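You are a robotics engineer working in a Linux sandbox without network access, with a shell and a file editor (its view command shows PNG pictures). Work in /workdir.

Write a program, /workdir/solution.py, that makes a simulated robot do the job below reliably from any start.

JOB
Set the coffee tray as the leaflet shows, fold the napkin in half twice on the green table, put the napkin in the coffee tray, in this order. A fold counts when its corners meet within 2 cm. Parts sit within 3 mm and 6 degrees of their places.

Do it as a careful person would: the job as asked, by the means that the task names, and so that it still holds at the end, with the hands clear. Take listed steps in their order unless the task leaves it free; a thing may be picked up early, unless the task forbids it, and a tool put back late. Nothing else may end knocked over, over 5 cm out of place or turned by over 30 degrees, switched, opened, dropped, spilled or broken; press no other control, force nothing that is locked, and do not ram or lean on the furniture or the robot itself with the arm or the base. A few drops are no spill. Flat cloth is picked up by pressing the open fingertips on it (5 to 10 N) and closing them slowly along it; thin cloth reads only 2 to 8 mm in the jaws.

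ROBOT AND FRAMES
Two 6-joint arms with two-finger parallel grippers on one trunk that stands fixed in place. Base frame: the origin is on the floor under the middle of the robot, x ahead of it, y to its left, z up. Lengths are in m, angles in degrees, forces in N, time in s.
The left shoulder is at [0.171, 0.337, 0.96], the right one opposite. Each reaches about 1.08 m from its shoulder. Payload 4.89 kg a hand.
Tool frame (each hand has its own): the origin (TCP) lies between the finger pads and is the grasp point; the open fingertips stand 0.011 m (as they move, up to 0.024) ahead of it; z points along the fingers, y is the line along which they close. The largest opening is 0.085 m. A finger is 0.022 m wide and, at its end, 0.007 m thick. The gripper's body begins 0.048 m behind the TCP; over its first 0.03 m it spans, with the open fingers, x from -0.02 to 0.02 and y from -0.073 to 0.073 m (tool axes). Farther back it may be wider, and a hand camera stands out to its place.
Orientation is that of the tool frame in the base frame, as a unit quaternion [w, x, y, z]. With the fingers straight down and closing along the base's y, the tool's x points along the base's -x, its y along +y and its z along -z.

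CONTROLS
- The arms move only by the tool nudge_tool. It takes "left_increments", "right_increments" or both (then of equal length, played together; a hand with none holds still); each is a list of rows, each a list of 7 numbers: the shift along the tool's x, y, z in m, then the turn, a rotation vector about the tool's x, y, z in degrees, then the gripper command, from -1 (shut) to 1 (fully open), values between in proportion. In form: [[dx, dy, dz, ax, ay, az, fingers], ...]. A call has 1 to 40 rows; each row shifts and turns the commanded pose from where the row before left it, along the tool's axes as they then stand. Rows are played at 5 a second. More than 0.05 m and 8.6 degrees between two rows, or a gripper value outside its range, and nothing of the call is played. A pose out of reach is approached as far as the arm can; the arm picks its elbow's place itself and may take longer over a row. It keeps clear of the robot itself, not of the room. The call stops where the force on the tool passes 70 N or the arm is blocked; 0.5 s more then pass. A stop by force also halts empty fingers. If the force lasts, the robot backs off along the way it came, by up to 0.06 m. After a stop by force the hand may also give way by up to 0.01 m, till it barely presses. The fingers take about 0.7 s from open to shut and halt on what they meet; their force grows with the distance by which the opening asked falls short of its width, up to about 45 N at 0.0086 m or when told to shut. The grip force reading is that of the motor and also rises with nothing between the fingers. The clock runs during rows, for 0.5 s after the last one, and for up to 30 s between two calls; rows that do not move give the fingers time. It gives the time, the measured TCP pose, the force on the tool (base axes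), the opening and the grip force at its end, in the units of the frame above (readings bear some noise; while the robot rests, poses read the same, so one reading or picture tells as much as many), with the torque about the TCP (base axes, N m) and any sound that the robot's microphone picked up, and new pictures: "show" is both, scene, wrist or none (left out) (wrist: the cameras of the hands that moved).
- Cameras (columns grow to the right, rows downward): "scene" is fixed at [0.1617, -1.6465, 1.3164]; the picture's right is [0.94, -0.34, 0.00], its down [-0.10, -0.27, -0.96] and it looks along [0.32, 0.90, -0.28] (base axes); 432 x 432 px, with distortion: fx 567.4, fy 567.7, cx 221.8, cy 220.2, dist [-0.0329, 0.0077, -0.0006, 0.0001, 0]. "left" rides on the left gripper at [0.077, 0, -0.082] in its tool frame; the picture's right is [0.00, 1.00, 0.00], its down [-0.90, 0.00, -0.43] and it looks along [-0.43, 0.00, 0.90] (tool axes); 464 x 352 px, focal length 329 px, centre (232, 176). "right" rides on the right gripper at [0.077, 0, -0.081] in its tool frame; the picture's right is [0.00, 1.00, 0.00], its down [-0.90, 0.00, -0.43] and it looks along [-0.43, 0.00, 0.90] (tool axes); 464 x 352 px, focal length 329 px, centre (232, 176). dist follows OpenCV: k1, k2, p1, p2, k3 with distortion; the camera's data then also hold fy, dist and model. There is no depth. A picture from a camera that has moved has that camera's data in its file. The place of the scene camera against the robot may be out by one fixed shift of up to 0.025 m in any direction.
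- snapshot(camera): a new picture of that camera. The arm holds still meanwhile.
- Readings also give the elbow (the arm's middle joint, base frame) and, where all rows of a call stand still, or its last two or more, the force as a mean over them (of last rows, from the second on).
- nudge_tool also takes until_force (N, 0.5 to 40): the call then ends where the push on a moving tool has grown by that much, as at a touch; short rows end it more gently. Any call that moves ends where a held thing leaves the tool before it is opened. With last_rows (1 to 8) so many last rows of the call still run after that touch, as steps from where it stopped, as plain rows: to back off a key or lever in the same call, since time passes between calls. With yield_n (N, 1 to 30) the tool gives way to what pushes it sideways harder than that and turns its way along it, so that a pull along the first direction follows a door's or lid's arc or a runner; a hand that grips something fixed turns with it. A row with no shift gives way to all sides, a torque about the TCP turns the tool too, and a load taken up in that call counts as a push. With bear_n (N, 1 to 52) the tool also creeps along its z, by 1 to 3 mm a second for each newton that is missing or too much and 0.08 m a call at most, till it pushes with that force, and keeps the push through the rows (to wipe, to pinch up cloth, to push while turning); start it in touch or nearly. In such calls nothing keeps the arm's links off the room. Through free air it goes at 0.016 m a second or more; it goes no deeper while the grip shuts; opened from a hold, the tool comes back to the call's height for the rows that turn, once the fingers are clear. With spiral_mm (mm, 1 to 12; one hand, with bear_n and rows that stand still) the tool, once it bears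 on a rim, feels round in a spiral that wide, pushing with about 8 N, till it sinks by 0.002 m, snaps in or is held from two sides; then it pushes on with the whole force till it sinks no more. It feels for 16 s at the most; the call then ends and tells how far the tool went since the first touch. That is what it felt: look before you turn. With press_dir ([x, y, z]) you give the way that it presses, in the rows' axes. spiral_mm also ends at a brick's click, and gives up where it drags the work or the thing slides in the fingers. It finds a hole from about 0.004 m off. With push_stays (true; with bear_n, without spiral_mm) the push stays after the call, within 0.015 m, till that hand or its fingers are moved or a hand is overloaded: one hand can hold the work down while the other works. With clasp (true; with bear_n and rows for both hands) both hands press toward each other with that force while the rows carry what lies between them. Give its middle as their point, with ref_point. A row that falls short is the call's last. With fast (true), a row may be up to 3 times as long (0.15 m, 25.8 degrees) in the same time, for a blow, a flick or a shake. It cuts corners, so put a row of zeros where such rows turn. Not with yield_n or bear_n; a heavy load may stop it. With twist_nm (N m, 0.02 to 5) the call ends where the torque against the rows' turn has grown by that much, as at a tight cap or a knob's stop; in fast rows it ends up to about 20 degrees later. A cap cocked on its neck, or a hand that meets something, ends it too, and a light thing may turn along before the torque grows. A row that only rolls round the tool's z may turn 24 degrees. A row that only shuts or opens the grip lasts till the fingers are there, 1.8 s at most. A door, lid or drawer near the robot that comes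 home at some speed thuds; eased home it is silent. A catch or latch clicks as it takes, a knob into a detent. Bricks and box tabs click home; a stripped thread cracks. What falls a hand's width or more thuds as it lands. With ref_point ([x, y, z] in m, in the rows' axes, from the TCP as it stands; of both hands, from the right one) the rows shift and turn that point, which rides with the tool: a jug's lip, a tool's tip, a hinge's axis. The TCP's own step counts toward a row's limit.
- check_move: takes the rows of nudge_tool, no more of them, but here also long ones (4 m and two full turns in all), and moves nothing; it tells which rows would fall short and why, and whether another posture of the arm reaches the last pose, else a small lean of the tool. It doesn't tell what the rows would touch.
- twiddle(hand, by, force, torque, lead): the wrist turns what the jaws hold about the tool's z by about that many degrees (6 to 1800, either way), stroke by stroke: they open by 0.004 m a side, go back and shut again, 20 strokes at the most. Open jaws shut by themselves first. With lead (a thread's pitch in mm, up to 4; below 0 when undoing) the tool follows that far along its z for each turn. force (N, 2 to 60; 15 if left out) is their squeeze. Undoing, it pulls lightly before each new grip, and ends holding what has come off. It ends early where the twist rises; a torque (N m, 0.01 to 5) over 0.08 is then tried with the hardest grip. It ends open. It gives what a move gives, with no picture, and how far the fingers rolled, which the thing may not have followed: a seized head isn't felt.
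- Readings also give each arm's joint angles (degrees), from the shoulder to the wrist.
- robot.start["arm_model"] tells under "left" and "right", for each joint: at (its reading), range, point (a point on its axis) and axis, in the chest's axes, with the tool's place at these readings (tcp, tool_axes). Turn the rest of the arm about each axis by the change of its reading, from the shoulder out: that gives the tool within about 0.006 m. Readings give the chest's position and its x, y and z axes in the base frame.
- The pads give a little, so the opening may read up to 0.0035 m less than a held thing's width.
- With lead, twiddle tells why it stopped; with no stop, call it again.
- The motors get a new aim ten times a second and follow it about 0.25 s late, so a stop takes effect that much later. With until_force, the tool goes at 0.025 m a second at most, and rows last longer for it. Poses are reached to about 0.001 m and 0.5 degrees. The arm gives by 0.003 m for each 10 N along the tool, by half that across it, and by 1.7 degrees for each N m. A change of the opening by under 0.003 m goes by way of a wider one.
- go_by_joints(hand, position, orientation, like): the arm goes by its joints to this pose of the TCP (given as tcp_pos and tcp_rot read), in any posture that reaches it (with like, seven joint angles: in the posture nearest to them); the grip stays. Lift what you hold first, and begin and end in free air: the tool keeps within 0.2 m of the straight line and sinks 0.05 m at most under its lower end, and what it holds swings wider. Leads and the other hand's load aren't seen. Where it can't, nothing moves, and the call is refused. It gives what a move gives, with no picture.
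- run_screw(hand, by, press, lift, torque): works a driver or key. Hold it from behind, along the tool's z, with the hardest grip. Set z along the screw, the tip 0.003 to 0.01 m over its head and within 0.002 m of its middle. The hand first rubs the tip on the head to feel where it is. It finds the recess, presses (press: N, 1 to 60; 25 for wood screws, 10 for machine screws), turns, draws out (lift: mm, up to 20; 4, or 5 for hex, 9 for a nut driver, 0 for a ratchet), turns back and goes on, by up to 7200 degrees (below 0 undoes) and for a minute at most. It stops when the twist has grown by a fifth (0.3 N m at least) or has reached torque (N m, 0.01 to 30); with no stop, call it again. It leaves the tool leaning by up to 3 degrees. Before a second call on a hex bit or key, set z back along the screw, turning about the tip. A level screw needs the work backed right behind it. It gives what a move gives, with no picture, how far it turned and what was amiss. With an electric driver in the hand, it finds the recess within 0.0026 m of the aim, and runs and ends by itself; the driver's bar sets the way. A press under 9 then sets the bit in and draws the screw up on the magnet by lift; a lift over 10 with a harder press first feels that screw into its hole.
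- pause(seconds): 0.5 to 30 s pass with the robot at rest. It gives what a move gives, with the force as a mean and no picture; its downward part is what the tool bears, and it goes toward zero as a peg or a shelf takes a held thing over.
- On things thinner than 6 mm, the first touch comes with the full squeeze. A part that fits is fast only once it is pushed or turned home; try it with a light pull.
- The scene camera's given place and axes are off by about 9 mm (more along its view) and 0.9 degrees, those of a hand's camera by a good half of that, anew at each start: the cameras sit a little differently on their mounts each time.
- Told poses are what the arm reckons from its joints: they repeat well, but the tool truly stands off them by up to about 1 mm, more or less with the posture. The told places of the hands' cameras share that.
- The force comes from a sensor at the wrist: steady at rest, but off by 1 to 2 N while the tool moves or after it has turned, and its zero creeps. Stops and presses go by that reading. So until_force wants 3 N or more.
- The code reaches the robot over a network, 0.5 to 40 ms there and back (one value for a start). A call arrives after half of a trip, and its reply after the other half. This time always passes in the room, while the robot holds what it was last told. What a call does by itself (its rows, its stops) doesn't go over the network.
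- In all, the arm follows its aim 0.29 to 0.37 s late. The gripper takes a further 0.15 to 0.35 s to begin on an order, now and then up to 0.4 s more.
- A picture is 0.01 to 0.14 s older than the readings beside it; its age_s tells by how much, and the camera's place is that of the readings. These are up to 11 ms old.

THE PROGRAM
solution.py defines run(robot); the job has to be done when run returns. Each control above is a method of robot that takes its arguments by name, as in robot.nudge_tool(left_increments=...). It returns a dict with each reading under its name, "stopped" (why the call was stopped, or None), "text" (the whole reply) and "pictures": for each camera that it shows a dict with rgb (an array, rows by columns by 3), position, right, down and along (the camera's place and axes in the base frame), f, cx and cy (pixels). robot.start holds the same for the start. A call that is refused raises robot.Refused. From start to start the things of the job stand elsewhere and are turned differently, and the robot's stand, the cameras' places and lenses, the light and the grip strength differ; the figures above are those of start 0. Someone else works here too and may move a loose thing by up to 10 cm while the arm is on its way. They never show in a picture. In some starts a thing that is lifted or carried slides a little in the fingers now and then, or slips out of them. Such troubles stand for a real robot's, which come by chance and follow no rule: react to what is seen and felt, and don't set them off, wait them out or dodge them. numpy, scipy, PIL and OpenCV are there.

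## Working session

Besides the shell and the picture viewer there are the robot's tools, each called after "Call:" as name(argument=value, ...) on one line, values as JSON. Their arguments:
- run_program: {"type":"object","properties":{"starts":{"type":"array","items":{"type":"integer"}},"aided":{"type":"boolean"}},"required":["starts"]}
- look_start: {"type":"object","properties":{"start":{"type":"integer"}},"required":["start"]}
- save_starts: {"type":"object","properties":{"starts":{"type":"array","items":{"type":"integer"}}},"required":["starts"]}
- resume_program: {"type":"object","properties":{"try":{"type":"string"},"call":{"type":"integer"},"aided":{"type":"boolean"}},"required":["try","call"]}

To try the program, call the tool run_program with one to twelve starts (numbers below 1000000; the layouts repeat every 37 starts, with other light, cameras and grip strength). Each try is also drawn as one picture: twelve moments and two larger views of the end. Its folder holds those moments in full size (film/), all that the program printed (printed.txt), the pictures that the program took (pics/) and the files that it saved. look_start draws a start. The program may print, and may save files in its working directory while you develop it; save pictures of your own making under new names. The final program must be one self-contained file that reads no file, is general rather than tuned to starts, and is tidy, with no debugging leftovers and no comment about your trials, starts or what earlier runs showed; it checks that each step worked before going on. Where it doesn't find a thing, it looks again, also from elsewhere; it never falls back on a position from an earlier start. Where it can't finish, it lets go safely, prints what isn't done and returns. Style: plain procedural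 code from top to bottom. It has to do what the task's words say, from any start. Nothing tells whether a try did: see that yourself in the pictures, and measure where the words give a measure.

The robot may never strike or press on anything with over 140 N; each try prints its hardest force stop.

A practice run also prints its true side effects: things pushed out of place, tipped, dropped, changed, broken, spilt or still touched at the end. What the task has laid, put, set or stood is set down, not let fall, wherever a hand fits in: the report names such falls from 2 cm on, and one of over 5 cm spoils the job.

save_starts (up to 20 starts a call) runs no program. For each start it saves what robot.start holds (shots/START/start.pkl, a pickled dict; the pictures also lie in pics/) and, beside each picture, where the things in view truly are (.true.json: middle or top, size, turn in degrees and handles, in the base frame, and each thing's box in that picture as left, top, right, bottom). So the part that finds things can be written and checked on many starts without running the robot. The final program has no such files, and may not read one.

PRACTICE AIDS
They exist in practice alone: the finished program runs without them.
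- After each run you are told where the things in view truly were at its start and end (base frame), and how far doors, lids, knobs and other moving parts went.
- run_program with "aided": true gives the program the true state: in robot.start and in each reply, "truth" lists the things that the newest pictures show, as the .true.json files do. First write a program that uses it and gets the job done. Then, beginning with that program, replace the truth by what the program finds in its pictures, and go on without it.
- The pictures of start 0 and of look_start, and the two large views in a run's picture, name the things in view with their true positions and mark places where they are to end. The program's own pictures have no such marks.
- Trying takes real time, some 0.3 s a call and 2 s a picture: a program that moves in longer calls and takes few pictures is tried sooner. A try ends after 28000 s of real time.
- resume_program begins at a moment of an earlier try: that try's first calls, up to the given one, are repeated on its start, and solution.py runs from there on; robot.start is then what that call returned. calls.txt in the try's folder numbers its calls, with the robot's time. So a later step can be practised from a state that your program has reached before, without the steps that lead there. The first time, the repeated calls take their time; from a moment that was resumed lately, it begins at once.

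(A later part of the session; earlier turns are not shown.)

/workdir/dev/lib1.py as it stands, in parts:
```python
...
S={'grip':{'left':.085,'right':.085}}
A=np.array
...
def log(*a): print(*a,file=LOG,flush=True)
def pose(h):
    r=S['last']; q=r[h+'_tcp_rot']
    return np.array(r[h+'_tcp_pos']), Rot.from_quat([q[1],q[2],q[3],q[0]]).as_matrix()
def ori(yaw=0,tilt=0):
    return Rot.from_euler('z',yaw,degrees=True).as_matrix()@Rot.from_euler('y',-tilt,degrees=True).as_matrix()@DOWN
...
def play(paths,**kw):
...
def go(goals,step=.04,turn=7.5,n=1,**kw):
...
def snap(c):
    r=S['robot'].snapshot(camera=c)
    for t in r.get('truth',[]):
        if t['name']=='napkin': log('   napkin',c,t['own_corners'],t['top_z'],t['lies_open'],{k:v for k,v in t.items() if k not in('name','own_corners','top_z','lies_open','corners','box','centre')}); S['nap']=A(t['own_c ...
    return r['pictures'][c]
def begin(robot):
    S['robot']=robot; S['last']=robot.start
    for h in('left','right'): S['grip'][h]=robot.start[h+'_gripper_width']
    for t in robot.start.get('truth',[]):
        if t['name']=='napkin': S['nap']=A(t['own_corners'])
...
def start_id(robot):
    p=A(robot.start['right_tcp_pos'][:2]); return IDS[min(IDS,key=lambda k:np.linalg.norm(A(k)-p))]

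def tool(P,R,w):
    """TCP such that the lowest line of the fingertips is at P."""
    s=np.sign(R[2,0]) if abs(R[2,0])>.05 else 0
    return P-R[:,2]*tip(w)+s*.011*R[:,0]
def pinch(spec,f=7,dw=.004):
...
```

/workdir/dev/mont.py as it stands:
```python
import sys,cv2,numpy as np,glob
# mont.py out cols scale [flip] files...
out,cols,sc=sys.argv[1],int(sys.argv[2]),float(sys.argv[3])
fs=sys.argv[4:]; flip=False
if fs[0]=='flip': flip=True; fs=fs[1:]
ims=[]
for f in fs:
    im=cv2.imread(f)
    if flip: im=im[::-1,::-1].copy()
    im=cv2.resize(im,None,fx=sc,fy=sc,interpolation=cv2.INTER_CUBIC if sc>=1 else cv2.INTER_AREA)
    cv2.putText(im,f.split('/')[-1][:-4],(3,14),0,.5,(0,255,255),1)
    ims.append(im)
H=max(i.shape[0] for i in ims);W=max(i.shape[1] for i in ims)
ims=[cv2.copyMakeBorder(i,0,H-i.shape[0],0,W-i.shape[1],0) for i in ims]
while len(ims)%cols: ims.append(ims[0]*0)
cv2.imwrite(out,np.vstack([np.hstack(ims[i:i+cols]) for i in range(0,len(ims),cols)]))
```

Call:
run_program(starts=[6,12,15,27], aided=true)

```text
start 6: the program ran to its end; ended at 24 s after 19 calls; force stops 0; side effects: none; picture: runs/007_start6/film.png
truly, at the start (base frame, m): coffee beaker middle [0.766, 0.453, 0.768], turned -93.0 degrees; coffee beaker middle [0.768, 0.21, 0.768], turned 80.0 degrees; coffee beaker middle [0.66, 0.215, 0.768], turned -172.0 degrees; sugar pot middle [0.944, 0.26, 0.763], turned -73.0 degrees; sugar pot lid middle [0.642, 0.415, 0.755], turned 172.0 degrees; milk carafe middle [0.821, 0.334, 0.783], turned 144.0 degrees; napkin middle [0.758, -0.018, 0.74], its own corners [[0.598, 0.136, 0.741], [0.604, -0.167, 0.741], [0.908, -0.166, 0.741], [0.902, 0.137, 0.741]], 100% lying open; green table top [0.935, -0.02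, 0.74], turned -90.0 degrees; coffee tray top [0.791, -0.361, 0.746], turned -90.0 degrees; coffee tray middle [0.76, -0.33, 0.749], turned -90.0 degrees
truly, at the end (base frame, m): coffee beaker middle [0.766, 0.453, 0.768], turned -93.0 degrees; coffee beaker middle [0.768, 0.21, 0.768], turned 80.0 degrees; coffee beaker middle [0.66, 0.215, 0.768], turned -172.0 degrees; sugar pot middle [0.944, 0.26, 0.763], turned -73.0 degrees; sugar pot lid middle [0.642, 0.415, 0.755], turned 172.0 degrees; milk carafe middle [0.821, 0.334, 0.783], turned 144.0 degrees; napkin middle [0.63, -0.013, 0.745], its own corners [[0.604, 0.137, 0.741], [0.619, -0.165, 0.741], [0.629, -0.145, 0.743], [0.62, 0.126, 0.743]], 45% lying open; green table top [0.935, -0.02, 0.74], turned -90.0 degrees; coffee tray top [0.791, -0.361, 0.746], turned -90.0 degrees; coffee tray middle [0.76, -0.33, 0.749], turned -90.0 degrees

start 12: the program ran to its end; ended at 23 s after 19 calls; force stops 0; side effects: none; picture: runs/007_start12/film.png
truly, at the start (base frame, m): coffee beaker middle [0.739, 0.196, 0.768], turned 25.0 degrees; coffee beaker middle [0.848, 0.2, 0.768], turned -45.0 degrees; coffee beaker middle [0.658, 0.271, 0.768], turned -58.0 degrees; sugar pot middle [0.8, 0.375, 0.763], turned 36.0 degrees; sugar pot lid middle [0.77, 0.496, 0.755], turned 78.0 degrees; milk carafe middle [0.644, 0.161, 0.783], turned 69.0 degrees; napkin middle [0.764, -0.064, 0.74], its own corners [[0.604, 0.089, 0.741], [0.611, -0.213, 0.741], [0.915, -0.211, 0.741], [0.907, 0.091, 0.741]], 100% lying open; green table top [0.935, -0.07, 0.74], turned -90.0 degrees; coffee tray top [0.791, -0.411, 0.746], turned -90.0 degrees; coffee tray middle [0.76, -0.38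, 0.749], turned -90.0 degrees
truly, at the end (base frame, m): coffee beaker middle [0.739, 0.196, 0.768], turned 25.0 degrees; coffee beaker middle [0.848, 0.2, 0.768], turned -45.0 degrees; coffee beaker middle [0.658, 0.271, 0.768], turned -58.0 degrees; sugar pot middle [0.8, 0.375, 0.763], turned 36.0 degrees; sugar pot lid middle [0.77, 0.496, 0.755], turned 78.0 degrees; milk carafe middle [0.644, 0.161, 0.783], turned 69.0 degrees; napkin middle [0.654, -0.058, 0.745], its own corners [[0.608, 0.095, 0.741], [0.628, -0.207, 0.741], [0.642, -0.188, 0.743], [0.641, 0.032, 0.742]], 42% lying open; green table top [0.935, -0.07, 0.74], turned -90.0 degrees; coffee tray top [0.791, -0.411, 0.746], turned -90.0 degrees; coffee tray middle [0.76, -0.38, 0.749], turned -90.0 degrees

start 15: the program ran to its end; ended at 27 s after 20 calls; force stops 0; side effects: none; picture: runs/007_start15/film.png
truly, at the start (base frame, m): coffee beaker middle [0.759, 0.24, 0.768], turned -17.0 degrees; coffee beaker middle [0.628, 0.317, 0.768], turned 89.0 degrees; coffee beaker middle [0.709, 0.477, 0.768], turned -53.0 degrees; sugar pot middle [1.004, 0.287, 0.763], turned 30.0 degrees; sugar pot lid middle [0.64, 0.219, 0.755], turned -126.0 degrees; milk carafe middle [0.743, 0.387, 0.783], turned -102.0 degrees; napkin middle [0.765, 0.018, 0.74], its own corners [[0.607, 0.173, 0.741], [0.61, -0.129, 0.741], [0.914, -0.131, 0.741], [0.91, 0.171, 0.741]], 100% lying open; green table top [0.935, -0.02, 0.74], turned -90.0 degrees; coffee tray middle [0.76, -0.33, 0.749], turned -90.0 degrees
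truly, at the end (base frame, m): coffee beaker middle [0.759, 0.24, 0.768], turned -17.0 degrees; coffee beaker middle [0.628, 0.317, 0.768], turned 89.0 degrees; coffee beaker middle [0.709, 0.477, 0.768], turned -53.0 degrees; sugar pot middle [1.004, 0.287, 0.763], turned 30.0 degrees; sugar pot lid middle [0.64, 0.219, 0.755], turned -126.0 degrees; napkin middle [0.765, 0.018, 0.74], its own corners [[0.607, 0.173, 0.741], [0.61, -0.129, 0.741], [0.914, -0.131, 0.741], [0.91, 0.171, 0.741]], 100% lying open; green table top [0.935, -0.02, 0.74], turned -90.0 degrees; coffee tray top [0.791, -0.361, 0.746], turned -90.0 degrees

start 27: the program crashed; ended at 16 s after 10 calls; force stops 0; side effects: none; picture: runs/007_start27/film.png
truly, at the start (base frame, m): coffee beaker middle [0.646, 0.304, 0.768], turned 40.0 degrees; coffee beaker middle [0.578, 0.2, 0.768], turned -154.0 degrees; coffee beaker middle [0.846, 0.221, 0.768], turned -107.0 degrees; sugar pot middle [0.906, 0.362, 0.763], turned -23.0 degrees; sugar pot lid middle [0.811, 0.364, 0.755], turned 43.0 degrees; milk carafe middle [0.696, 0.195, 0.783], turned 172.0 degrees; napkin middle [0.759, 0.014, 0.74], its own corners [[0.592, 0.159, 0.741], [0.613, -0.142, 0.741], [0.917, -0.126, 0.741], [0.895, 0.176, 0.741]], 100% lying open; green table top [0.935, -0.02, 0.74], turned -90.0 degrees; coffee tray middle [0.76, -0.33, 0.749], turned -90.0 degrees
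truly, at the end (base frame, m): coffee beaker middle [0.646, 0.304, 0.768], turned 40.0 degrees; coffee beaker middle [0.578, 0.2, 0.768], turned -154.0 degrees; coffee beaker middle [0.846, 0.221, 0.768], turned -107.0 degrees; sugar pot middle [0.906, 0.362, 0.763], turned -23.0 degrees; milk carafe middle [0.696, 0.195, 0.783], turned 172.0 degrees; napkin middle [0.76, 0.013, 0.74], its own corners [[0.594, 0.16, 0.741], [0.614, -0.142, 0.741], [0.917, -0.125, 0.741], [0.897, 0.172, 0.741]], 100% lying open; green table top [0.935, -0.02, 0.74], turned -90.0 degrees; coffee tray top [0.791, -0.361, 0.746], turned -90.0 degrees; leaflet middle [1.087, 0.125, 0.873], turned -100.0 degrees; coffee tray middle [0.76, -0.33, 0.749], turned -90.0 degrees
Traceback (most recent call last):
  File "solution.py", line 96, in run
    play({h:[arc(h,t) for t in ts] for h in spec})
    ~~~~^^^^^^^^^^^^^^^^^^^^^^^^^^^^^^^^^^^^^^^^^^
  File "solution.py", line 25, in play
    S['last']=r=S['robot'].nudge_tool(**{h+'_increments':v[i:i+40] for h,v in rows.items()},**kw)
                ~~~~~~~~~~~~~~~~~~~~~^^^^^^^^^^^^^^^^^^^^^^^^^^^^^^^^^^^^^^^^^^^^^^^^^^^^^^^^^^^^
Refused: row 1 steps farther than a row can; nothing moved
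```

```bash
cd /workdir; ls runs/007_start6; for s in 6 12 15 27; do echo == $s; grep -v scene runs/007_start$s/log.txt | tail -n +4| cut -c1-130 | grep -e napkin -e stop -e right; done; python3 dev/mont.py dev/m.png 9 .46 $(for s in 6 12 15 27; do ls runs/007_start$s/pics/*.png | grep -v 000_; done)
```

```text
calls.txt
film
film.png
log.txt
pics
printed.txt
solution.py
== 6
  5.3 right [ 0.8959 -0.136   0.7637] -> [0.8959, -0.1357, 0.7643] [-0.1, 0.2, 0.2] 0.0605 0.1
  7.3 right [ 0.8959 -0.1357  0.7643] -> [0.8954, -0.1351, 0.7595] [-1.2, 0.1, 6.3] 0.0607 1.2
  11.5 right [ 0.8953 -0.1051  0.7595] -> [0.8968, -0.1059, 0.7656] [0.2, -1.8, 7.5] 0.002 13.1
   napkin left [[0.612, 0.137, 0.741], [0.622, -0.166, 0.741], [0.909, -0.106, 0.741], [0.894, 0.078, 0.748]] 0.766 0.92 {}
  13.8 right [ 0.8268 -0.1063  0.8739] -> [0.8262, -0.1059, 0.8693] [-0.5, -0.1, -0.2] 0.002 13.3
   napkin left [[0.607, 0.137, 0.741], [0.62, -0.166, 0.741], [0.838, -0.106, 0.845], [0.823, 0.077, 0.853]] 0.872 0.72 {}
  16.1 right [ 0.6888 -0.1067  0.8793] -> [0.6881, -0.1072, 0.8789] [0.2, 0.1, 0.6] 0.002 13.1
   napkin left [[0.604, 0.137, 0.741], [0.619, -0.165, 0.741], [0.7, -0.108, 0.855], [0.686, 0.077, 0.862]] 0.881 0.35 {}
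  18.4 right [ 0.6198 -0.1069  0.785 ] -> [0.6203, -0.107, 0.7851] [0.2, 0.1, 0.5] 0.002 13.2
   napkin left [[0.604, 0.137, 0.741], [0.619, -0.165, 0.741], [0.632, -0.107, 0.761], [0.617, 0.076, 0.768]] 0.786 0.45 {}
   napkin right [[0.604, 0.137, 0.741], [0.619, -0.165, 0.741], [0.632, -0.107, 0.761], [0.617, 0.076, 0.768]] 0.786 0.45 {}
  19.8 right [ 0.6203 -0.107   0.7851] -> [0.6203, -0.1069, 0.785] [-0.4, 0.8, 0.3] 0.0299 0.0
   napkin left [[0.604, 0.137, 0.741], [0.619, -0.165, 0.741], [0.629, -0.145, 0.743], [0.621, 0.09, 0.764]] 0.782 0.46 {}
  21.3 right [ 0.5803 -0.1069  0.825 ] -> [0.58, -0.1066, 0.825] [0.5, 0.4, -0.5] 0.0299 0.1
  24.0 right [ 0.581  -0.0155  1.    ] -> [0.5802, -0.0168, 1.0011] [0.0, -0.2, 0.4] 0.0851 0.0
   napkin right [[0.604, 0.137, 0.741], [0.619, -0.165, 0.741], [0.629, -0.145, 0.743], [0.62, 0.126, 0.743]] 0.78 0.45 {}
== 12
  5.0 right [ 0.9028 -0.1811  0.7637] -> [0.9031, -0.1812, 0.7653] [-0.2, -0.3, 0.3] 0.0605 0.0
  6.5 right [ 0.9031 -0.1812  0.7653] -> [0.9038, -0.1804, 0.7597] [-1.4, -0.4, 7.1] 0.0608 1.8
  10.7 right [ 0.9036 -0.1504  0.7597] -> [0.904, -0.1509, 0.7656] [0.2, -1.7, 6.0] 0.0024 6.5
   napkin left [[0.616, 0.093, 0.741], [0.625, -0.211, 0.741], [0.913, -0.151, 0.741], [0.905, 0.035, 0.74]] 0.759 0.91 {}
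  13.0 right [ 0.8365 -0.1515  0.8762] -> [0.8359, -0.1511, 0.8717] [0.3, 0.5, 0.5] 0.0024 6.6
   napkin left [[0.614, 0.094, 0.741], [0.627, -0.209, 0.741], [0.852, -0.151, 0.851], [0.844, 0.036, 0.844]] 0.865 0.74 {}
  15.2 right [ 0.6901 -0.1524  0.8811] -> [0.6895, -0.1526, 0.881] [-0.3, 0.7, 1.5] 0.0024 6.4
   napkin left [[0.608, 0.095, 0.741], [0.628, -0.207, 0.741], [0.711, -0.153, 0.867], [0.707, 0.036, 0.861]] 0.877 0.38 {}
  17.4 right [ 0.6133 -0.1528  0.7838] -> [0.6135, -0.1525, 0.7839] [-1.0, 1.7, 2.6] 0.0024 6.4
   napkin left [[0.608, 0.096, 0.741], [0.628, -0.207, 0.741], [0.639, -0.153, 0.777], [0.634, 0.035, 0.772]] 0.784 0.41 {}
   napkin right [[0.608, 0.096, 0.741], [0.628, -0.207, 0.741], [0.639, -0.153, 0.777], [0.634, 0.035, 0.772]] 0.784 0.41 {}
  18.9 right [ 0.6135 -0.1525  0.7839] -> [0.6133, -0.1526, 0.7841] [-1.2, 1.2, 2.0] 0.0304 0.0
   napkin left [[0.608, 0.095, 0.741], [0.628, -0.207, 0.741], [0.643, -0.181, 0.747], [0.641, 0.032, 0.742]] 0.771 0.42 {}
  20.3 right [ 0.5733 -0.1526  0.8241] -> [0.5738, -0.1533, 0.8234] [-0.9, 1.4, 2.1] 0.0304 0.1
  23.2 right [ 0.5875 -0.062   1.    ] -> [0.5879, -0.0615, 1.0004] [0.9, -0.3, -0.5] 0.0851 0.1
   napkin right [[0.608, 0.095, 0.741], [0.628, -0.207, 0.741], [0.642, -0.188, 0.743], [0.641, 0.032, 0.742]] 0.77 0.42 {}
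== 15
  9.5 right [0.8756 0.0121 0.8205] -> [0.8753, 0.012, 0.8161] [2.1, -0.2, 3.7] 0.0604 0.0
  13.8 right [0.8453 0.0122 0.8161] -> [0.8453, 0.0123, 0.8041] [2.1, -0.2, 3.8] 0.0 22.6
   napkin left [[0.607, 0.173, 0.741], [0.61, -0.129, 0.741], [0.914, -0.131, 0.741], [0.91, 0.171, 0.741]] 0.743 1.0 {}
  16.1 right [0.797  0.0207 0.8727] -> [0.7972, 0.0213, 0.8721] [2.6, 0.2, 4.1] 0.0 22.6
   napkin left [[0.607, 0.173, 0.741], [0.61, -0.129, 0.741], [0.914, -0.131, 0.741], [0.91, 0.171, 0.741]] 0.743 1.0 {}
  18.5 right [0.6752 0.0215 0.8745] -> [0.6751, 0.0215, 0.8751] [3.2, 0.1, 5.3] 0.0 22.4
   napkin left [[0.607, 0.173, 0.741], [0.61, -0.129, 0.741], [0.914, -0.131, 0.741], [0.91, 0.171, 0.741]] 0.743 1.0 {}
  20.8 right [0.6123 0.0218 0.7748] -> [0.6123, 0.0211, 0.7746] [4.3, -0.3, 5.7] 0.0 22.6
   napkin left [[0.607, 0.173, 0.741], [0.61, -0.129, 0.741], [0.914, -0.131, 0.741], [0.91, 0.171, 0.741]] 0.743 1.0 {}
   napkin right [[0.607, 0.173, 0.741], [0.61, -0.129, 0.741], [0.914, -0.131, 0.741], [0.91, 0.171, 0.741]] 0.743 1.0 {}
  22.1 right [0.6123 0.0211 0.7746] -> [0.6123, 0.0211, 0.7744] [3.7, -0.1, 5.8] 0.03 0.1
   napkin left [[0.607, 0.173, 0.741], [0.61, -0.129, 0.741], [0.914, -0.131, 0.741], [0.91, 0.171, 0.741]] 0.743 1.0 {}
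  23.7 right [0.5723 0.0211 0.8144] -> [0.5727, 0.0212, 0.8143] [4.1, 0.1, 5.4] 0.03 0.0
  27.3 right [0.5885 0.022  1.    ] -> [0.5879, 0.0219, 0.9999] [-0.4, 0.6, -0.2] 0.0851 0.2
   napkin right [[0.607, 0.173, 0.741], [0.61, -0.129, 0.741], [0.914, -0.131, 0.741], [0.91, 0.171, 0.741]] 0.743 1.0 {}
== 27
  8.8 right [0.873  0.0136 0.8291] -> [0.8738, 0.0136, 0.8158] [-0.4, -0.4, 0.7] 0.0605 0.0
  14.9 right [0.8738 0.0136 0.8158] -> [0.874, 0.0142, 0.7648] [-0.7, -0.1, 6.6] 0.0 25.9
   napkin left [[0.594, 0.16, 0.741], [0.614, -0.142, 0.741], [0.917, -0.124, 0.741], [0.897, 0.172, 0.741]] 0.742 1.0 {}
  15.9 right [0.828  0.0212 0.8762] -> [0.8818, 0.0184, 0.77] [-0.2, -0.4, -0.4] 0.0 25.6
   napkin left [[0.594, 0.16, 0.741], [0.614, -0.142, 0.741], [0.917, -0.125, 0.741], [0.897, 0.172, 0.741]] 0.742 1.0 {}
```

View /workdir/dev/m.png

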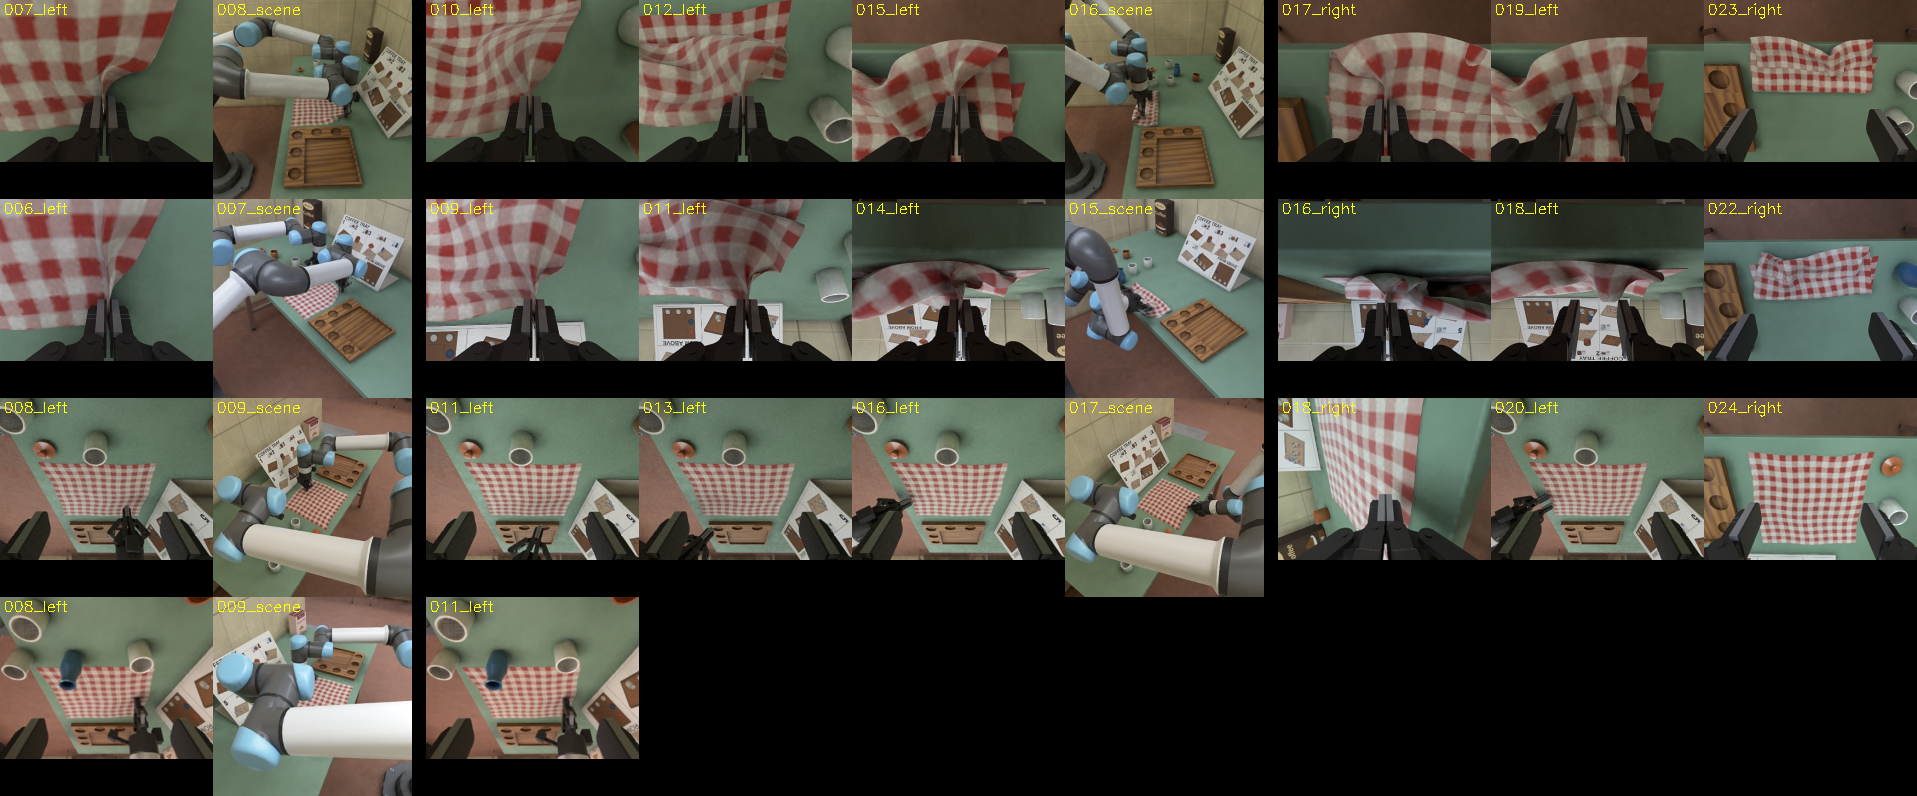

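```bash
cd /workdir; cat >> dev/lib1.py <<'E'
def Ry(t): return Rot.from_euler('y',-t,degrees=True).as_matrix()
def stretch(h,p,R):
    sg=1 if h=='left' else -1
    W=A(p)-.242*R[:,2]-[.06,.42*sg,.96]
    r=np.hypot(W[0],W[1]); a=np.arctan2(W[1],W[0])+sg*np.arcsin(.134/r)
    out=A([np.cos(a),np.sin(a),0]); side=A([-np.sin(a),np.cos(a),0])
    a5=np.cross(R[:,2],side); a5/=np.linalg.norm(a5)
    q=W-.1*a5
    return np.hypot(q@out,q[2])
E
cat dev/lib1.py > solution.py; cat >> solution.py <<'E'
def run(robot):
    begin(robot)
    NL,NR,FR,FL=S['nap']
    s=start_id(robot)
    u=(FL+FR-NL-NR); u/=np.linalg.norm(u); v=A([-u[1],u[0],0]); yaw=np.degrees(np.arctan2(u[1],u[0]))
    M=(FL+FR)/2; N=(NL+NR)/2
    mode,w,back,endtilt,over={16:('perp',.06,.06,0,0),24:('perp',.06,.06,45,0),14:('perp',.05,.057,20,0),26:('perp',.04,.037,20,0),10:('perp',.07,.04,20,0),12:('par',.06,.012,45,.03)}[s]
    go({'left':([M[0]-.2,M[1]+.27,.93],ori(-90,30),.085)})
    if mode=='perp': spec={'right':(M-u*back,ori(yaw+90),w,-u)}
    else: spec={'right':(M-u*back,ori(yaw),w,None)}
    log(stretch('right',spec['right'][0]+[0,0,.06],spec['right'][1]))
    pinch(spec)
    snap('right')
    P0={h:v_[0] for h,v_ in spec.items()}
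    d=-u*(.3-2*back+over)
    def arc(h,t):
        R=Ry(endtilt*t/np.pi)@spec[h][1]
        return tool(P0[h]+d*(1-np.cos(t))/2+A([0,0,.10*np.sin(t)+.004+.016*t/np.pi]),R,0),R,0
    for ts in np.split(np.linspace(0,np.pi,21)[1:],2):
        play({h:[arc(h,t) for t in ts] for h in spec})
        snap('left')
    go({h:(None,None,.03) for h in spec},n=1)
    snap('left')
    go({h:(pose(h)[0]+[-.04,0,.04],None,None) for h in spec},step=.015)
    go({'right':([N[0]+.02,N[1],.93],ori(),.085),'left':([.6,.45,1.0],ori(),.085)})
    snap('right')
E
cat > dev/show.sh <<'E'
#!/bin/bash
# show.sh run cols scale starts...
r=$1; c=$2; sc=$3; shift 3
cd /workdir
for s in "$@"; do echo == $s; grep -e napkin -e stop -e RES runs/${r}_start$s/log.txt | cut -c1-150 | uniq | tail -${N:-6}; done
python3 dev/mont.py dev/m.png $c $sc $(for s in "$@"; do ls runs/${r}_start$s/pics/*.png | grep -v 000_ | tail -${K:-$c}; done)
E
chmod +x dev/show.sh
```

```text
(no output)
```

Call:
run_program(starts=[16,24,14,26,10,12], aided=true)

```text
start 16: the program ran to its end; ended at 26 s after 15 calls; force stops 0; side effects: none; picture: runs/008_start16/film.png
truly, at the start (base frame, m): coffee beaker middle [0.671, 0.115, 0.768], turned -148.0 degrees; coffee beaker middle [0.768, 0.236, 0.768], turned -69.0 degrees; coffee beaker middle [0.833, 0.432, 0.768], turned 7.0 degrees; sugar pot middle [0.941, 0.336, 0.763], turned 56.0 degrees; sugar pot lid middle [0.676, 0.401, 0.755], turned -100.0 degrees; milk carafe middle [0.867, 0.164, 0.783], turned 28.0 degrees; napkin middle [0.764, -0.097, 0.74], its own corners [[0.629, 0.079, 0.741], [0.59, -0.221, 0.741], [0.89, -0.266, 0.741], [0.929, 0.034, 0.741]], 100% lying open; green table top [0.935, -0.12, 0.74],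 turned -90.0 degrees; coffee tray top [0.791, -0.461, 0.746], turned -90.0 degrees; coffee tray middle [0.76, -0.43, 0.749], turned -90.0 degrees
truly, at the end (base frame, m): coffee beaker middle [0.671, 0.115, 0.768], turned -148.0 degrees; coffee beaker middle [0.833, 0.432, 0.768], turned 7.0 degrees; sugar pot middle [0.941, 0.336, 0.763], turned 56.0 degrees; milk carafe middle [0.867, 0.164, 0.783], turned 28.0 degrees; napkin middle [0.698, -0.083, 0.747], its own corners [[0.64, 0.084, 0.741], [0.616, -0.219, 0.741], [0.75, -0.147, 0.754], [0.743, -0.091, 0.769]], 44% lying open; green table top [0.935, -0.12, 0.74], turned -90.0 degrees; coffee tray top [0.791, -0.461, 0.746], turned -90.0 degrees; coffee tray middle [0.76, -0.43, 0.749], turned -90.0 degrees

start 24: the program ran to its end; ended at 27 s after 15 calls; force stops 0; side effects: none; picture: runs/008_start24/film.png
truly, at the start (base frame, m): coffee beaker middle [0.703, 0.21, 0.768], turned -99.0 degrees; coffee beaker middle [0.612, 0.177, 0.768], turned -71.0 degrees; coffee beaker middle [0.921, 0.213, 0.768], turned -67.0 degrees; sugar pot middle [0.639, 0.331, 0.763], turned -35.0 degrees; sugar pot lid middle [0.842, 0.396, 0.755], turned -87.0 degrees; milk carafe middle [0.694, 0.129, 0.783], turned 24.0 degrees; napkin middle [0.766, -0.105, 0.74], its own corners [[0.597, 0.039, 0.741], [0.622, -0.262, 0.741], [0.925, -0.244, 0.741], [0.9, 0.058, 0.741]], 100% lying open; green table top [0.935, -0.12, 0.74], turned -90.0 degrees; coffee tray top [0.791, -0.461, 0.746], turned -90.0 degrees; coffee tray middle [0.76, -0.43, 0.749], turned -90.0 degrees
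truly, at the end (base frame, m): coffee beaker middle [0.703, 0.21, 0.768], turned -99.0 degrees; coffee beaker middle [0.612, 0.177, 0.768], turned -71.0 degrees; sugar pot middle [0.639, 0.331, 0.763], turned -35.0 degrees; sugar pot lid middle [0.842, 0.396, 0.755], turned -87.0 degrees; milk carafe middle [0.694, 0.129, 0.783], turned 24.0 degrees; napkin middle [0.697, -0.11, 0.746], its own corners [[0.602, 0.039, 0.741], [0.629, -0.262, 0.741], [0.758, -0.159, 0.744], [0.753, -0.104, 0.76]], 47% lying open; green table top [0.935, -0.12, 0.74], turned -90.0 degrees; coffee tray top [0.791, -0.461, 0.746], turned -90.0 degrees; coffee tray middle [0.76, -0.43, 0.749], turned -90.0 degrees

start 14: the program ran to its end; ended at 26 s after 15 calls; force stops 0; side effects: none; picture: runs/008_start14/film.png
truly, at the start (base frame, m): coffee beaker middle [0.638, 0.212, 0.768], turned -151.0 degrees; coffee beaker middle [0.753, 0.157, 0.768], turned -149.0 degrees; coffee beaker middle [0.67, 0.33, 0.768], turned 5.0 degrees; sugar pot middle [0.945, 0.144, 0.763], turned -26.0 degrees; sugar pot lid middle [0.78, 0.424, 0.755], turned 19.0 degrees; milk carafe middle [0.623, 0.098, 0.783], turned 158.0 degrees; napkin middle [0.772, -0.102, 0.74], its own corners [[0.609, 0.049, 0.741], [0.621, -0.253, 0.741], [0.925, -0.247, 0.741], [0.913, 0.055, 0.741]], 100% lying open; green table top [0.935, -0.12, 0.74], turned -90.0 degrees; coffee tray top [0.791, -0.461, 0.746], turned -90.0 degrees; coffee tray middle [0.76, -0.43, 0.749], turned -90.0 degrees
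truly, at the end (base frame, m): coffee beaker middle [0.638, 0.212, 0.768], turned -151.0 degrees; coffee beaker middle [0.753, 0.157, 0.768], turned -149.0 degrees; sugar pot middle [0.945, 0.144, 0.763], turned -26.0 degrees; sugar pot lid middle [0.78, 0.424, 0.755], turned 19.0 degrees; milk carafe middle [0.623, 0.098, 0.783], turned 158.0 degrees; napkin middle [0.7, -0.102, 0.746], its own corners [[0.634, 0.053, 0.741], [0.644, -0.25, 0.741], [0.76, -0.135, 0.741], [0.749, -0.051, 0.743]], 42% lying open; green table top [0.935, -0.12, 0.74], turned -90.0 degrees; coffee tray top [0.791, -0.461, 0.746], turned -90.0 degrees; coffee tray middle [0.76, -0.43, 0.749], turned -90.0 degrees

start 26: the program ran to its end; ended at 25 s after 15 calls; force stops 0; side effects: none; picture: runs/008_start26/film.png
truly, at the start (base frame, m): coffee beaker middle [0.787, 0.124, 0.768], turned -29.0 degrees; coffee beaker middle [0.881, 0.098, 0.768], turned -91.0 degrees; coffee beaker middle [0.68, 0.368, 0.768], turned -171.0 degrees; sugar pot middle [0.644, 0.093, 0.763], turned -32.0 degrees; sugar pot lid middle [0.827, 0.337, 0.755], turned 130.0 degrees; milk carafe middle [0.713, 0.23, 0.783], turned 30.0 degrees; napkin middle [0.781, -0.115, 0.74], its own corners [[0.618, 0.036, 0.741], [0.63, -0.266, 0.741], [0.934, -0.26, 0.741], [0.922, 0.042, 0.741]], 100% lying open; green table top [0.935, -0.12, 0.74], turned -90.0 degrees; coffee tray top [0.791, -0.461, 0.746], turned -90.0 degrees; coffee tray middle [0.76, -0.43, 0.749], turned -90.0 degrees
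truly, at the end (base frame, m): coffee beaker middle [0.787, 0.124, 0.768], turned -29.0 degrees; coffee beaker middle [0.881, 0.098, 0.768], turned -91.0 degrees; coffee beaker middle [0.68, 0.368, 0.768], turned -171.0 degrees; sugar pot middle [0.644, 0.093, 0.763], turned -32.0 degrees; sugar pot lid middle [0.827, 0.337, 0.755], turned 130.0 degrees; milk carafe middle [0.713, 0.23, 0.783], turned 30.0 degrees; napkin middle [0.701, -0.116, 0.746], its own corners [[0.624, 0.035, 0.741], [0.643, -0.267, 0.741], [0.724, -0.19, 0.744], [0.765, -0.093, 0.757]], 44% lying open; green table top [0.935, -0.12, 0.74], turned -90.0 degrees; coffee tray top [0.791, -0.461, 0.746], turned -90.0 degrees; coffee tray middle [0.76, -0.43, 0.749], turned -90.0 degrees

start 10: the program ran to its end; ended at 26 s after 15 calls; force stops 0; side effects: none; picture: runs/008_start10/film.png
truly, at the start (base frame, m): coffee beaker middle [0.794, 0.397, 0.768], turned -26.0 degrees; coffee beaker middle [0.707, 0.195, 0.768], turned 102.0 degrees; coffee beaker middle [0.714, 0.356, 0.768], turned -74.0 degrees; sugar pot middle [0.628, 0.272, 0.763], turned -112.0 degrees; sugar pot lid middle [0.703, 0.098, 0.755], turned -138.0 degrees; milk carafe middle [0.875, 0.174, 0.783], turned -170.0 degrees; napkin middle [0.786, -0.096, 0.74], its own corners [[0.622, 0.054, 0.741], [0.636, -0.248, 0.741], [0.94, -0.24, 0.741], [0.926, 0.062, 0.741]], 100% lying open; green table top [0.935, -0.12, 0.74], turned -90.0 degrees; coffee tray top [0.791, -0.461, 0.746], turned -90.0 degrees; coffee tray middle [0.76, -0.43, 0.749], turned -90.0 degrees
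truly, at the end (base frame, m): coffee beaker middle [0.707, 0.195, 0.768], turned 102.0 degrees; coffee beaker middle [0.714, 0.356, 0.768], turned -74.0 degrees; sugar pot middle [0.628, 0.272, 0.763], turned -112.0 degrees; sugar pot lid middle [0.703, 0.098, 0.755], turned -138.0 degrees; milk carafe middle [0.875, 0.174, 0.783], turned -170.0 degrees; napkin middle [0.714, -0.097, 0.746], its own corners [[0.625, 0.054, 0.741], [0.642, -0.248, 0.741], [0.777, -0.13, 0.762], [0.753, -0.068, 0.744]], 46% lying open; green table top [0.935, -0.12, 0.74], turned -90.0 degrees; coffee tray top [0.791, -0.461, 0.746], turned -90.0 degrees; coffee tray middle [0.76, -0.43, 0.749], turned -90.0 degrees; leaflet middle [1.066, -0.146, 0.873], turned -93.0 degrees

start 12: the program ran to its end; ended at 31 s after 15 calls; force stops 0; side effects: none; picture: runs/008_start12/film.png
truly, at the start (base frame, m): coffee beaker middle [0.739, 0.196, 0.768], turned 25.0 degrees; coffee beaker middle [0.848, 0.2, 0.768], turned -45.0 degrees; coffee beaker middle [0.658, 0.271, 0.768], turned -58.0 degrees; sugar pot middle [0.8, 0.375, 0.763], turned 36.0 degrees; sugar pot lid middle [0.77, 0.496, 0.755], turned 78.0 degrees; milk carafe middle [0.644, 0.161, 0.783], turned 69.0 degrees; napkin middle [0.764, -0.064, 0.74], its own corners [[0.604, 0.089, 0.741], [0.611, -0.213, 0.741], [0.915, -0.211, 0.741], [0.907, 0.091, 0.741]], 100% lying open; green table top [0.935, -0.07, 0.74], turned -90.0 degrees; coffee tray top [0.791, -0.411, 0.746], turned -90.0 degrees; coffee tray middle [0.76, -0.38, 0.749], turned -90.0 degrees
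truly, at the end (base frame, m): coffee beaker middle [0.739, 0.196, 0.768], turned 25.0 degrees; coffee beaker middle [0.848, 0.2, 0.768], turned -45.0 degrees; coffee beaker middle [0.658, 0.271, 0.768], turned -58.0 degrees; sugar pot middle [0.8, 0.375, 0.763], turned 36.0 degrees; sugar pot lid middle [0.77, 0.496, 0.755], turned 78.0 degrees; milk carafe middle [0.644, 0.161, 0.783], turned 69.0 degrees; napkin middle [0.653, -0.069, 0.749], its own corners [[0.585, 0.085, 0.741], [0.629, -0.215, 0.741], [0.707, -0.111, 0.758], [0.717, -0.075, 0.762]], 40% lying open; green table top [0.935, -0.07, 0.74], turned -90.0 degrees; coffee tray top [0.791, -0.411, 0.746], turned -90.0 degrees; coffee tray middle [0.76, -0.38, 0.749], turned -90.0 degrees
```

```bash
cd /workdir; dev/show.sh 008 5 .7 16 24 14 26 10 12
```

```text
== 16
   napkin right [[0.637, 0.084, 0.741], [0.607, -0.218, 0.741], [0.894, -0.229, 0.741], [0.925, -0.01, 0.741]] 0.76 0.9 {}
   napkin left [[0.641, 0.084, 0.741], [0.616, -0.219, 0.741], [0.803, -0.125, 0.76], [0.805, -0.082, 0.766]] 0.865 0.54 {}
   napkin left [[0.64, 0.084, 0.741], [0.616, -0.219, 0.741], [0.751, -0.146, 0.754], [0.742, -0.092, 0.768]] 0.792 0.43 {}
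   napkin left [[0.64, 0.084, 0.741], [0.616, -0.219, 0.741], [0.75, -0.147, 0.754], [0.743, -0.092, 0.767]] 0.793 0.44 {}
   napkin right [[0.64, 0.084, 0.741], [0.616, -0.219, 0.741], [0.75, -0.147, 0.754], [0.743, -0.091, 0.769]] 0.794 0.44 {}
== 24
   napkin right [[0.603, 0.039, 0.741], [0.628, -0.262, 0.741], [0.925, -0.224, 0.741], [0.901, 0.04, 0.741]] 0.758 0.94 {}
   napkin left [[0.602, 0.039, 0.741], [0.629, -0.262, 0.741], [0.776, -0.136, 0.744], [0.779, -0.099, 0.753]] 0.863 0.58 {}
   napkin left [[0.602, 0.039, 0.741], [0.629, -0.262, 0.741], [0.758, -0.158, 0.741], [0.752, -0.104, 0.76]] 0.784 0.47 {}
   napkin left [[0.602, 0.039, 0.741], [0.629, -0.262, 0.741], [0.758, -0.159, 0.744], [0.753, -0.104, 0.76]] 0.777 0.47 {}
   napkin right [[0.602, 0.039, 0.741], [0.629, -0.262, 0.741], [0.758, -0.159, 0.744], [0.753, -0.104, 0.76]] 0.777 0.47 {}
== 14
   napkin right [[0.634, 0.053, 0.741], [0.643, -0.25, 0.741], [0.941, -0.214, 0.742], [0.912, 0.025, 0.741]] 0.764 0.9 {}
   napkin left [[0.635, 0.053, 0.741], [0.645, -0.25, 0.741], [0.772, -0.115, 0.745], [0.779, -0.054, 0.754]] 0.868 0.55 {}
   napkin left [[0.634, 0.053, 0.741], [0.644, -0.25, 0.741], [0.759, -0.126, 0.741], [0.748, -0.051, 0.743]] 0.783 0.41 {}
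   napkin left [[0.634, 0.053, 0.741], [0.644, -0.25, 0.741], [0.76, -0.13, 0.741], [0.748, -0.051, 0.743]] 0.778 0.41 {}
   napkin right [[0.634, 0.053, 0.741], [0.644, -0.25, 0.741], [0.76, -0.135, 0.741], [0.749, -0.051, 0.743]] 0.773 0.42 {}
== 26
   napkin right [[0.625, 0.036, 0.741], [0.642, -0.267, 0.741], [0.94, -0.221, 0.741], [0.929, 0.027, 0.741]] 0.766 0.95 {}
   napkin left [[0.624, 0.035, 0.741], [0.642, -0.267, 0.741], [0.786, -0.13, 0.76], [0.823, -0.085, 0.741]] 0.862 0.58 {}
   napkin left [[0.624, 0.035, 0.741], [0.643, -0.267, 0.741], [0.722, -0.183, 0.743], [0.765, -0.093, 0.758]] 0.779 0.44 {}
   napkin left [[0.624, 0.035, 0.741], [0.643, -0.267, 0.741], [0.723, -0.189, 0.743], [0.765, -0.093, 0.758]] 0.787 0.44 {}
   napkin right [[0.624, 0.035, 0.741], [0.643, -0.267, 0.741], [0.724, -0.19, 0.744], [0.765, -0.093, 0.757]] 0.792 0.44 {}
== 10
   napkin right [[0.625, 0.054, 0.741], [0.639, -0.248, 0.741], [0.942, -0.227, 0.741], [0.927, 0.049, 0.741]] 0.757 0.96 {}
   napkin left [[0.625, 0.054, 0.741], [0.642, -0.248, 0.741], [0.821, -0.125, 0.752], [0.806, -0.064, 0.754]] 0.866 0.63 {}
   napkin left [[0.625, 0.054, 0.741], [0.642, -0.248, 0.741], [0.779, -0.128, 0.762], [0.754, -0.071, 0.746]] 0.781 0.47 {}
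   napkin left [[0.625, 0.054, 0.741], [0.642, -0.248, 0.741], [0.777, -0.129, 0.762], [0.753, -0.069, 0.745]] 0.781 0.47 {}
   napkin right [[0.625, 0.054, 0.741], [0.642, -0.248, 0.741], [0.777, -0.13, 0.762], [0.753, -0.068, 0.744]] 0.78 0.46 {}
== 12
   napkin right [[0.616, 0.09, 0.741], [0.623, -0.214, 0.741], [0.926, -0.187, 0.741], [0.919, 0.067, 0.741]] 0.759 0.96 {}
   napkin left [[0.621, 0.09, 0.741], [0.632, -0.213, 0.741], [0.818, -0.076, 0.741], [0.818, -0.057, 0.741]] 0.875 0.59 {}
   napkin left [[0.585, 0.085, 0.741], [0.629, -0.215, 0.741], [0.709, -0.104, 0.762], [0.715, -0.073, 0.771]] 0.794 0.4 {}
   napkin left [[0.585, 0.085, 0.741], [0.629, -0.215, 0.741], [0.707, -0.111, 0.758], [0.717, -0.075, 0.762]] 0.794 0.4 {}
   napkin right [[0.585, 0.085, 0.741], [0.629, -0.215, 0.741], [0.707, -0.111, 0.758], [0.717, -0.075, 0.762]] 0.793 0.4 {}
```

View /workdir/dev/m.png

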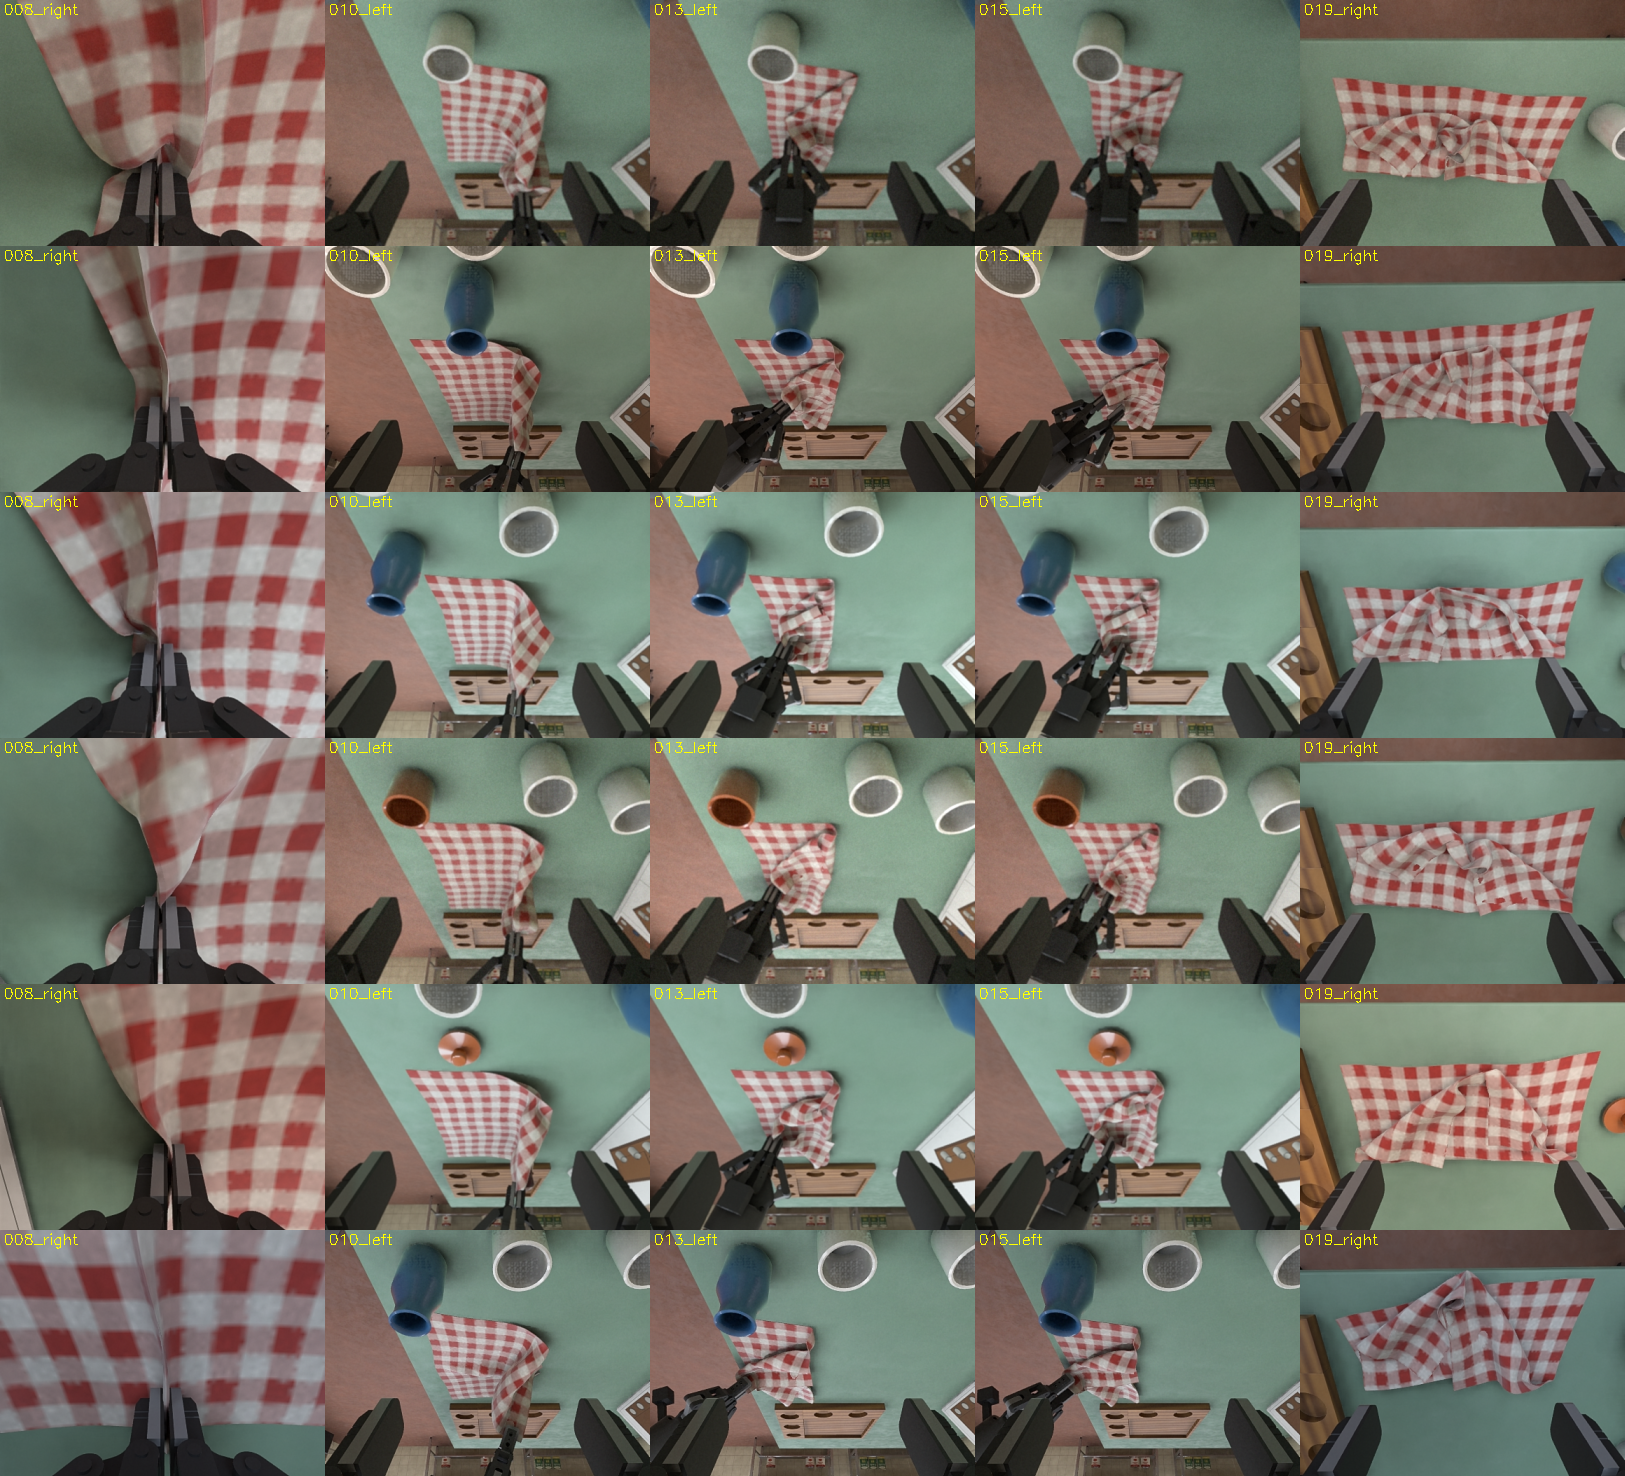

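```bash
cd /workdir; cat dev/lib1.py > solution.py; cat >> solution.py <<'E'
def run(robot):
    begin(robot)
    NL,NR,FR,FL=S['nap']
    s=start_id(robot)
    u=(FL+FR-NL-NR); u/=np.linalg.norm(u); v=A([-u[1],u[0],0]); yaw=np.degrees(np.arctan2(u[1],u[0]))
    N=(NL+NR)/2
    mode,a,back,t0,t1={6:('side',.02,.008,0,30),11:('side',.03,.006,20,30),15:('perp',.022,.008,0,30),27:('diag',.035,0,0,30),30:('perp',.03,.012,0,0),4:('side',.025,.0,20,0)}[s]
    spec={};end={}
    for h,C,sg in(('left',FL,1),('right',FR,-1)):
        if mode=='side': P=C-u*back-sg*v*a; R=ori(yaw,t0); d=-sg*v
        if mode=='perp': P=C-u*a-sg*v*back; R=ori(yaw-sg*90); d=-u
        if mode=='diag': d=-(u+sg*v)/2**.5; P=C+d*a; R=ori(yaw-sg*45)
        spec[h]=(P,R,a+.006,d)
        end[h]=P-u*(.303-2*(C-P)@u)
        log(stretch(h,P+[0,0,.06],R))
    pinch(spec,dw=.0035)
    snap('right');snap('left')
    def arc(h,t):
        R=Ry((t1-t0)*t/np.pi)@spec[h][1]; P=spec[h][0]
        return tool(P+(end[h]-P)*(1-np.cos(t))/2+A([0,0,.10*np.sin(t)+.004+.008*t/np.pi]),R,0),R,0
    play({h:[arc(h,t) for t in np.linspace(0,np.pi,21)[1:]] for h in spec})
    snap('right');snap('left')
    go({h:(None,None,.02) for h in spec},n=1)
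    go({h:(pose(h)[0]+[-.03,0,.04],None,None) for h in spec},step=.015)
    go({'right':([N[0]+.0,N[1],.93],ori(),.085),'left':([.6,.45,1.0],ori(),.085)})
    snap('right')
    c=S['nap']; log('RES',(c[3]-c[0])*1000,(c[2]-c[1])*1000)
E
```

```text
(no output)
```

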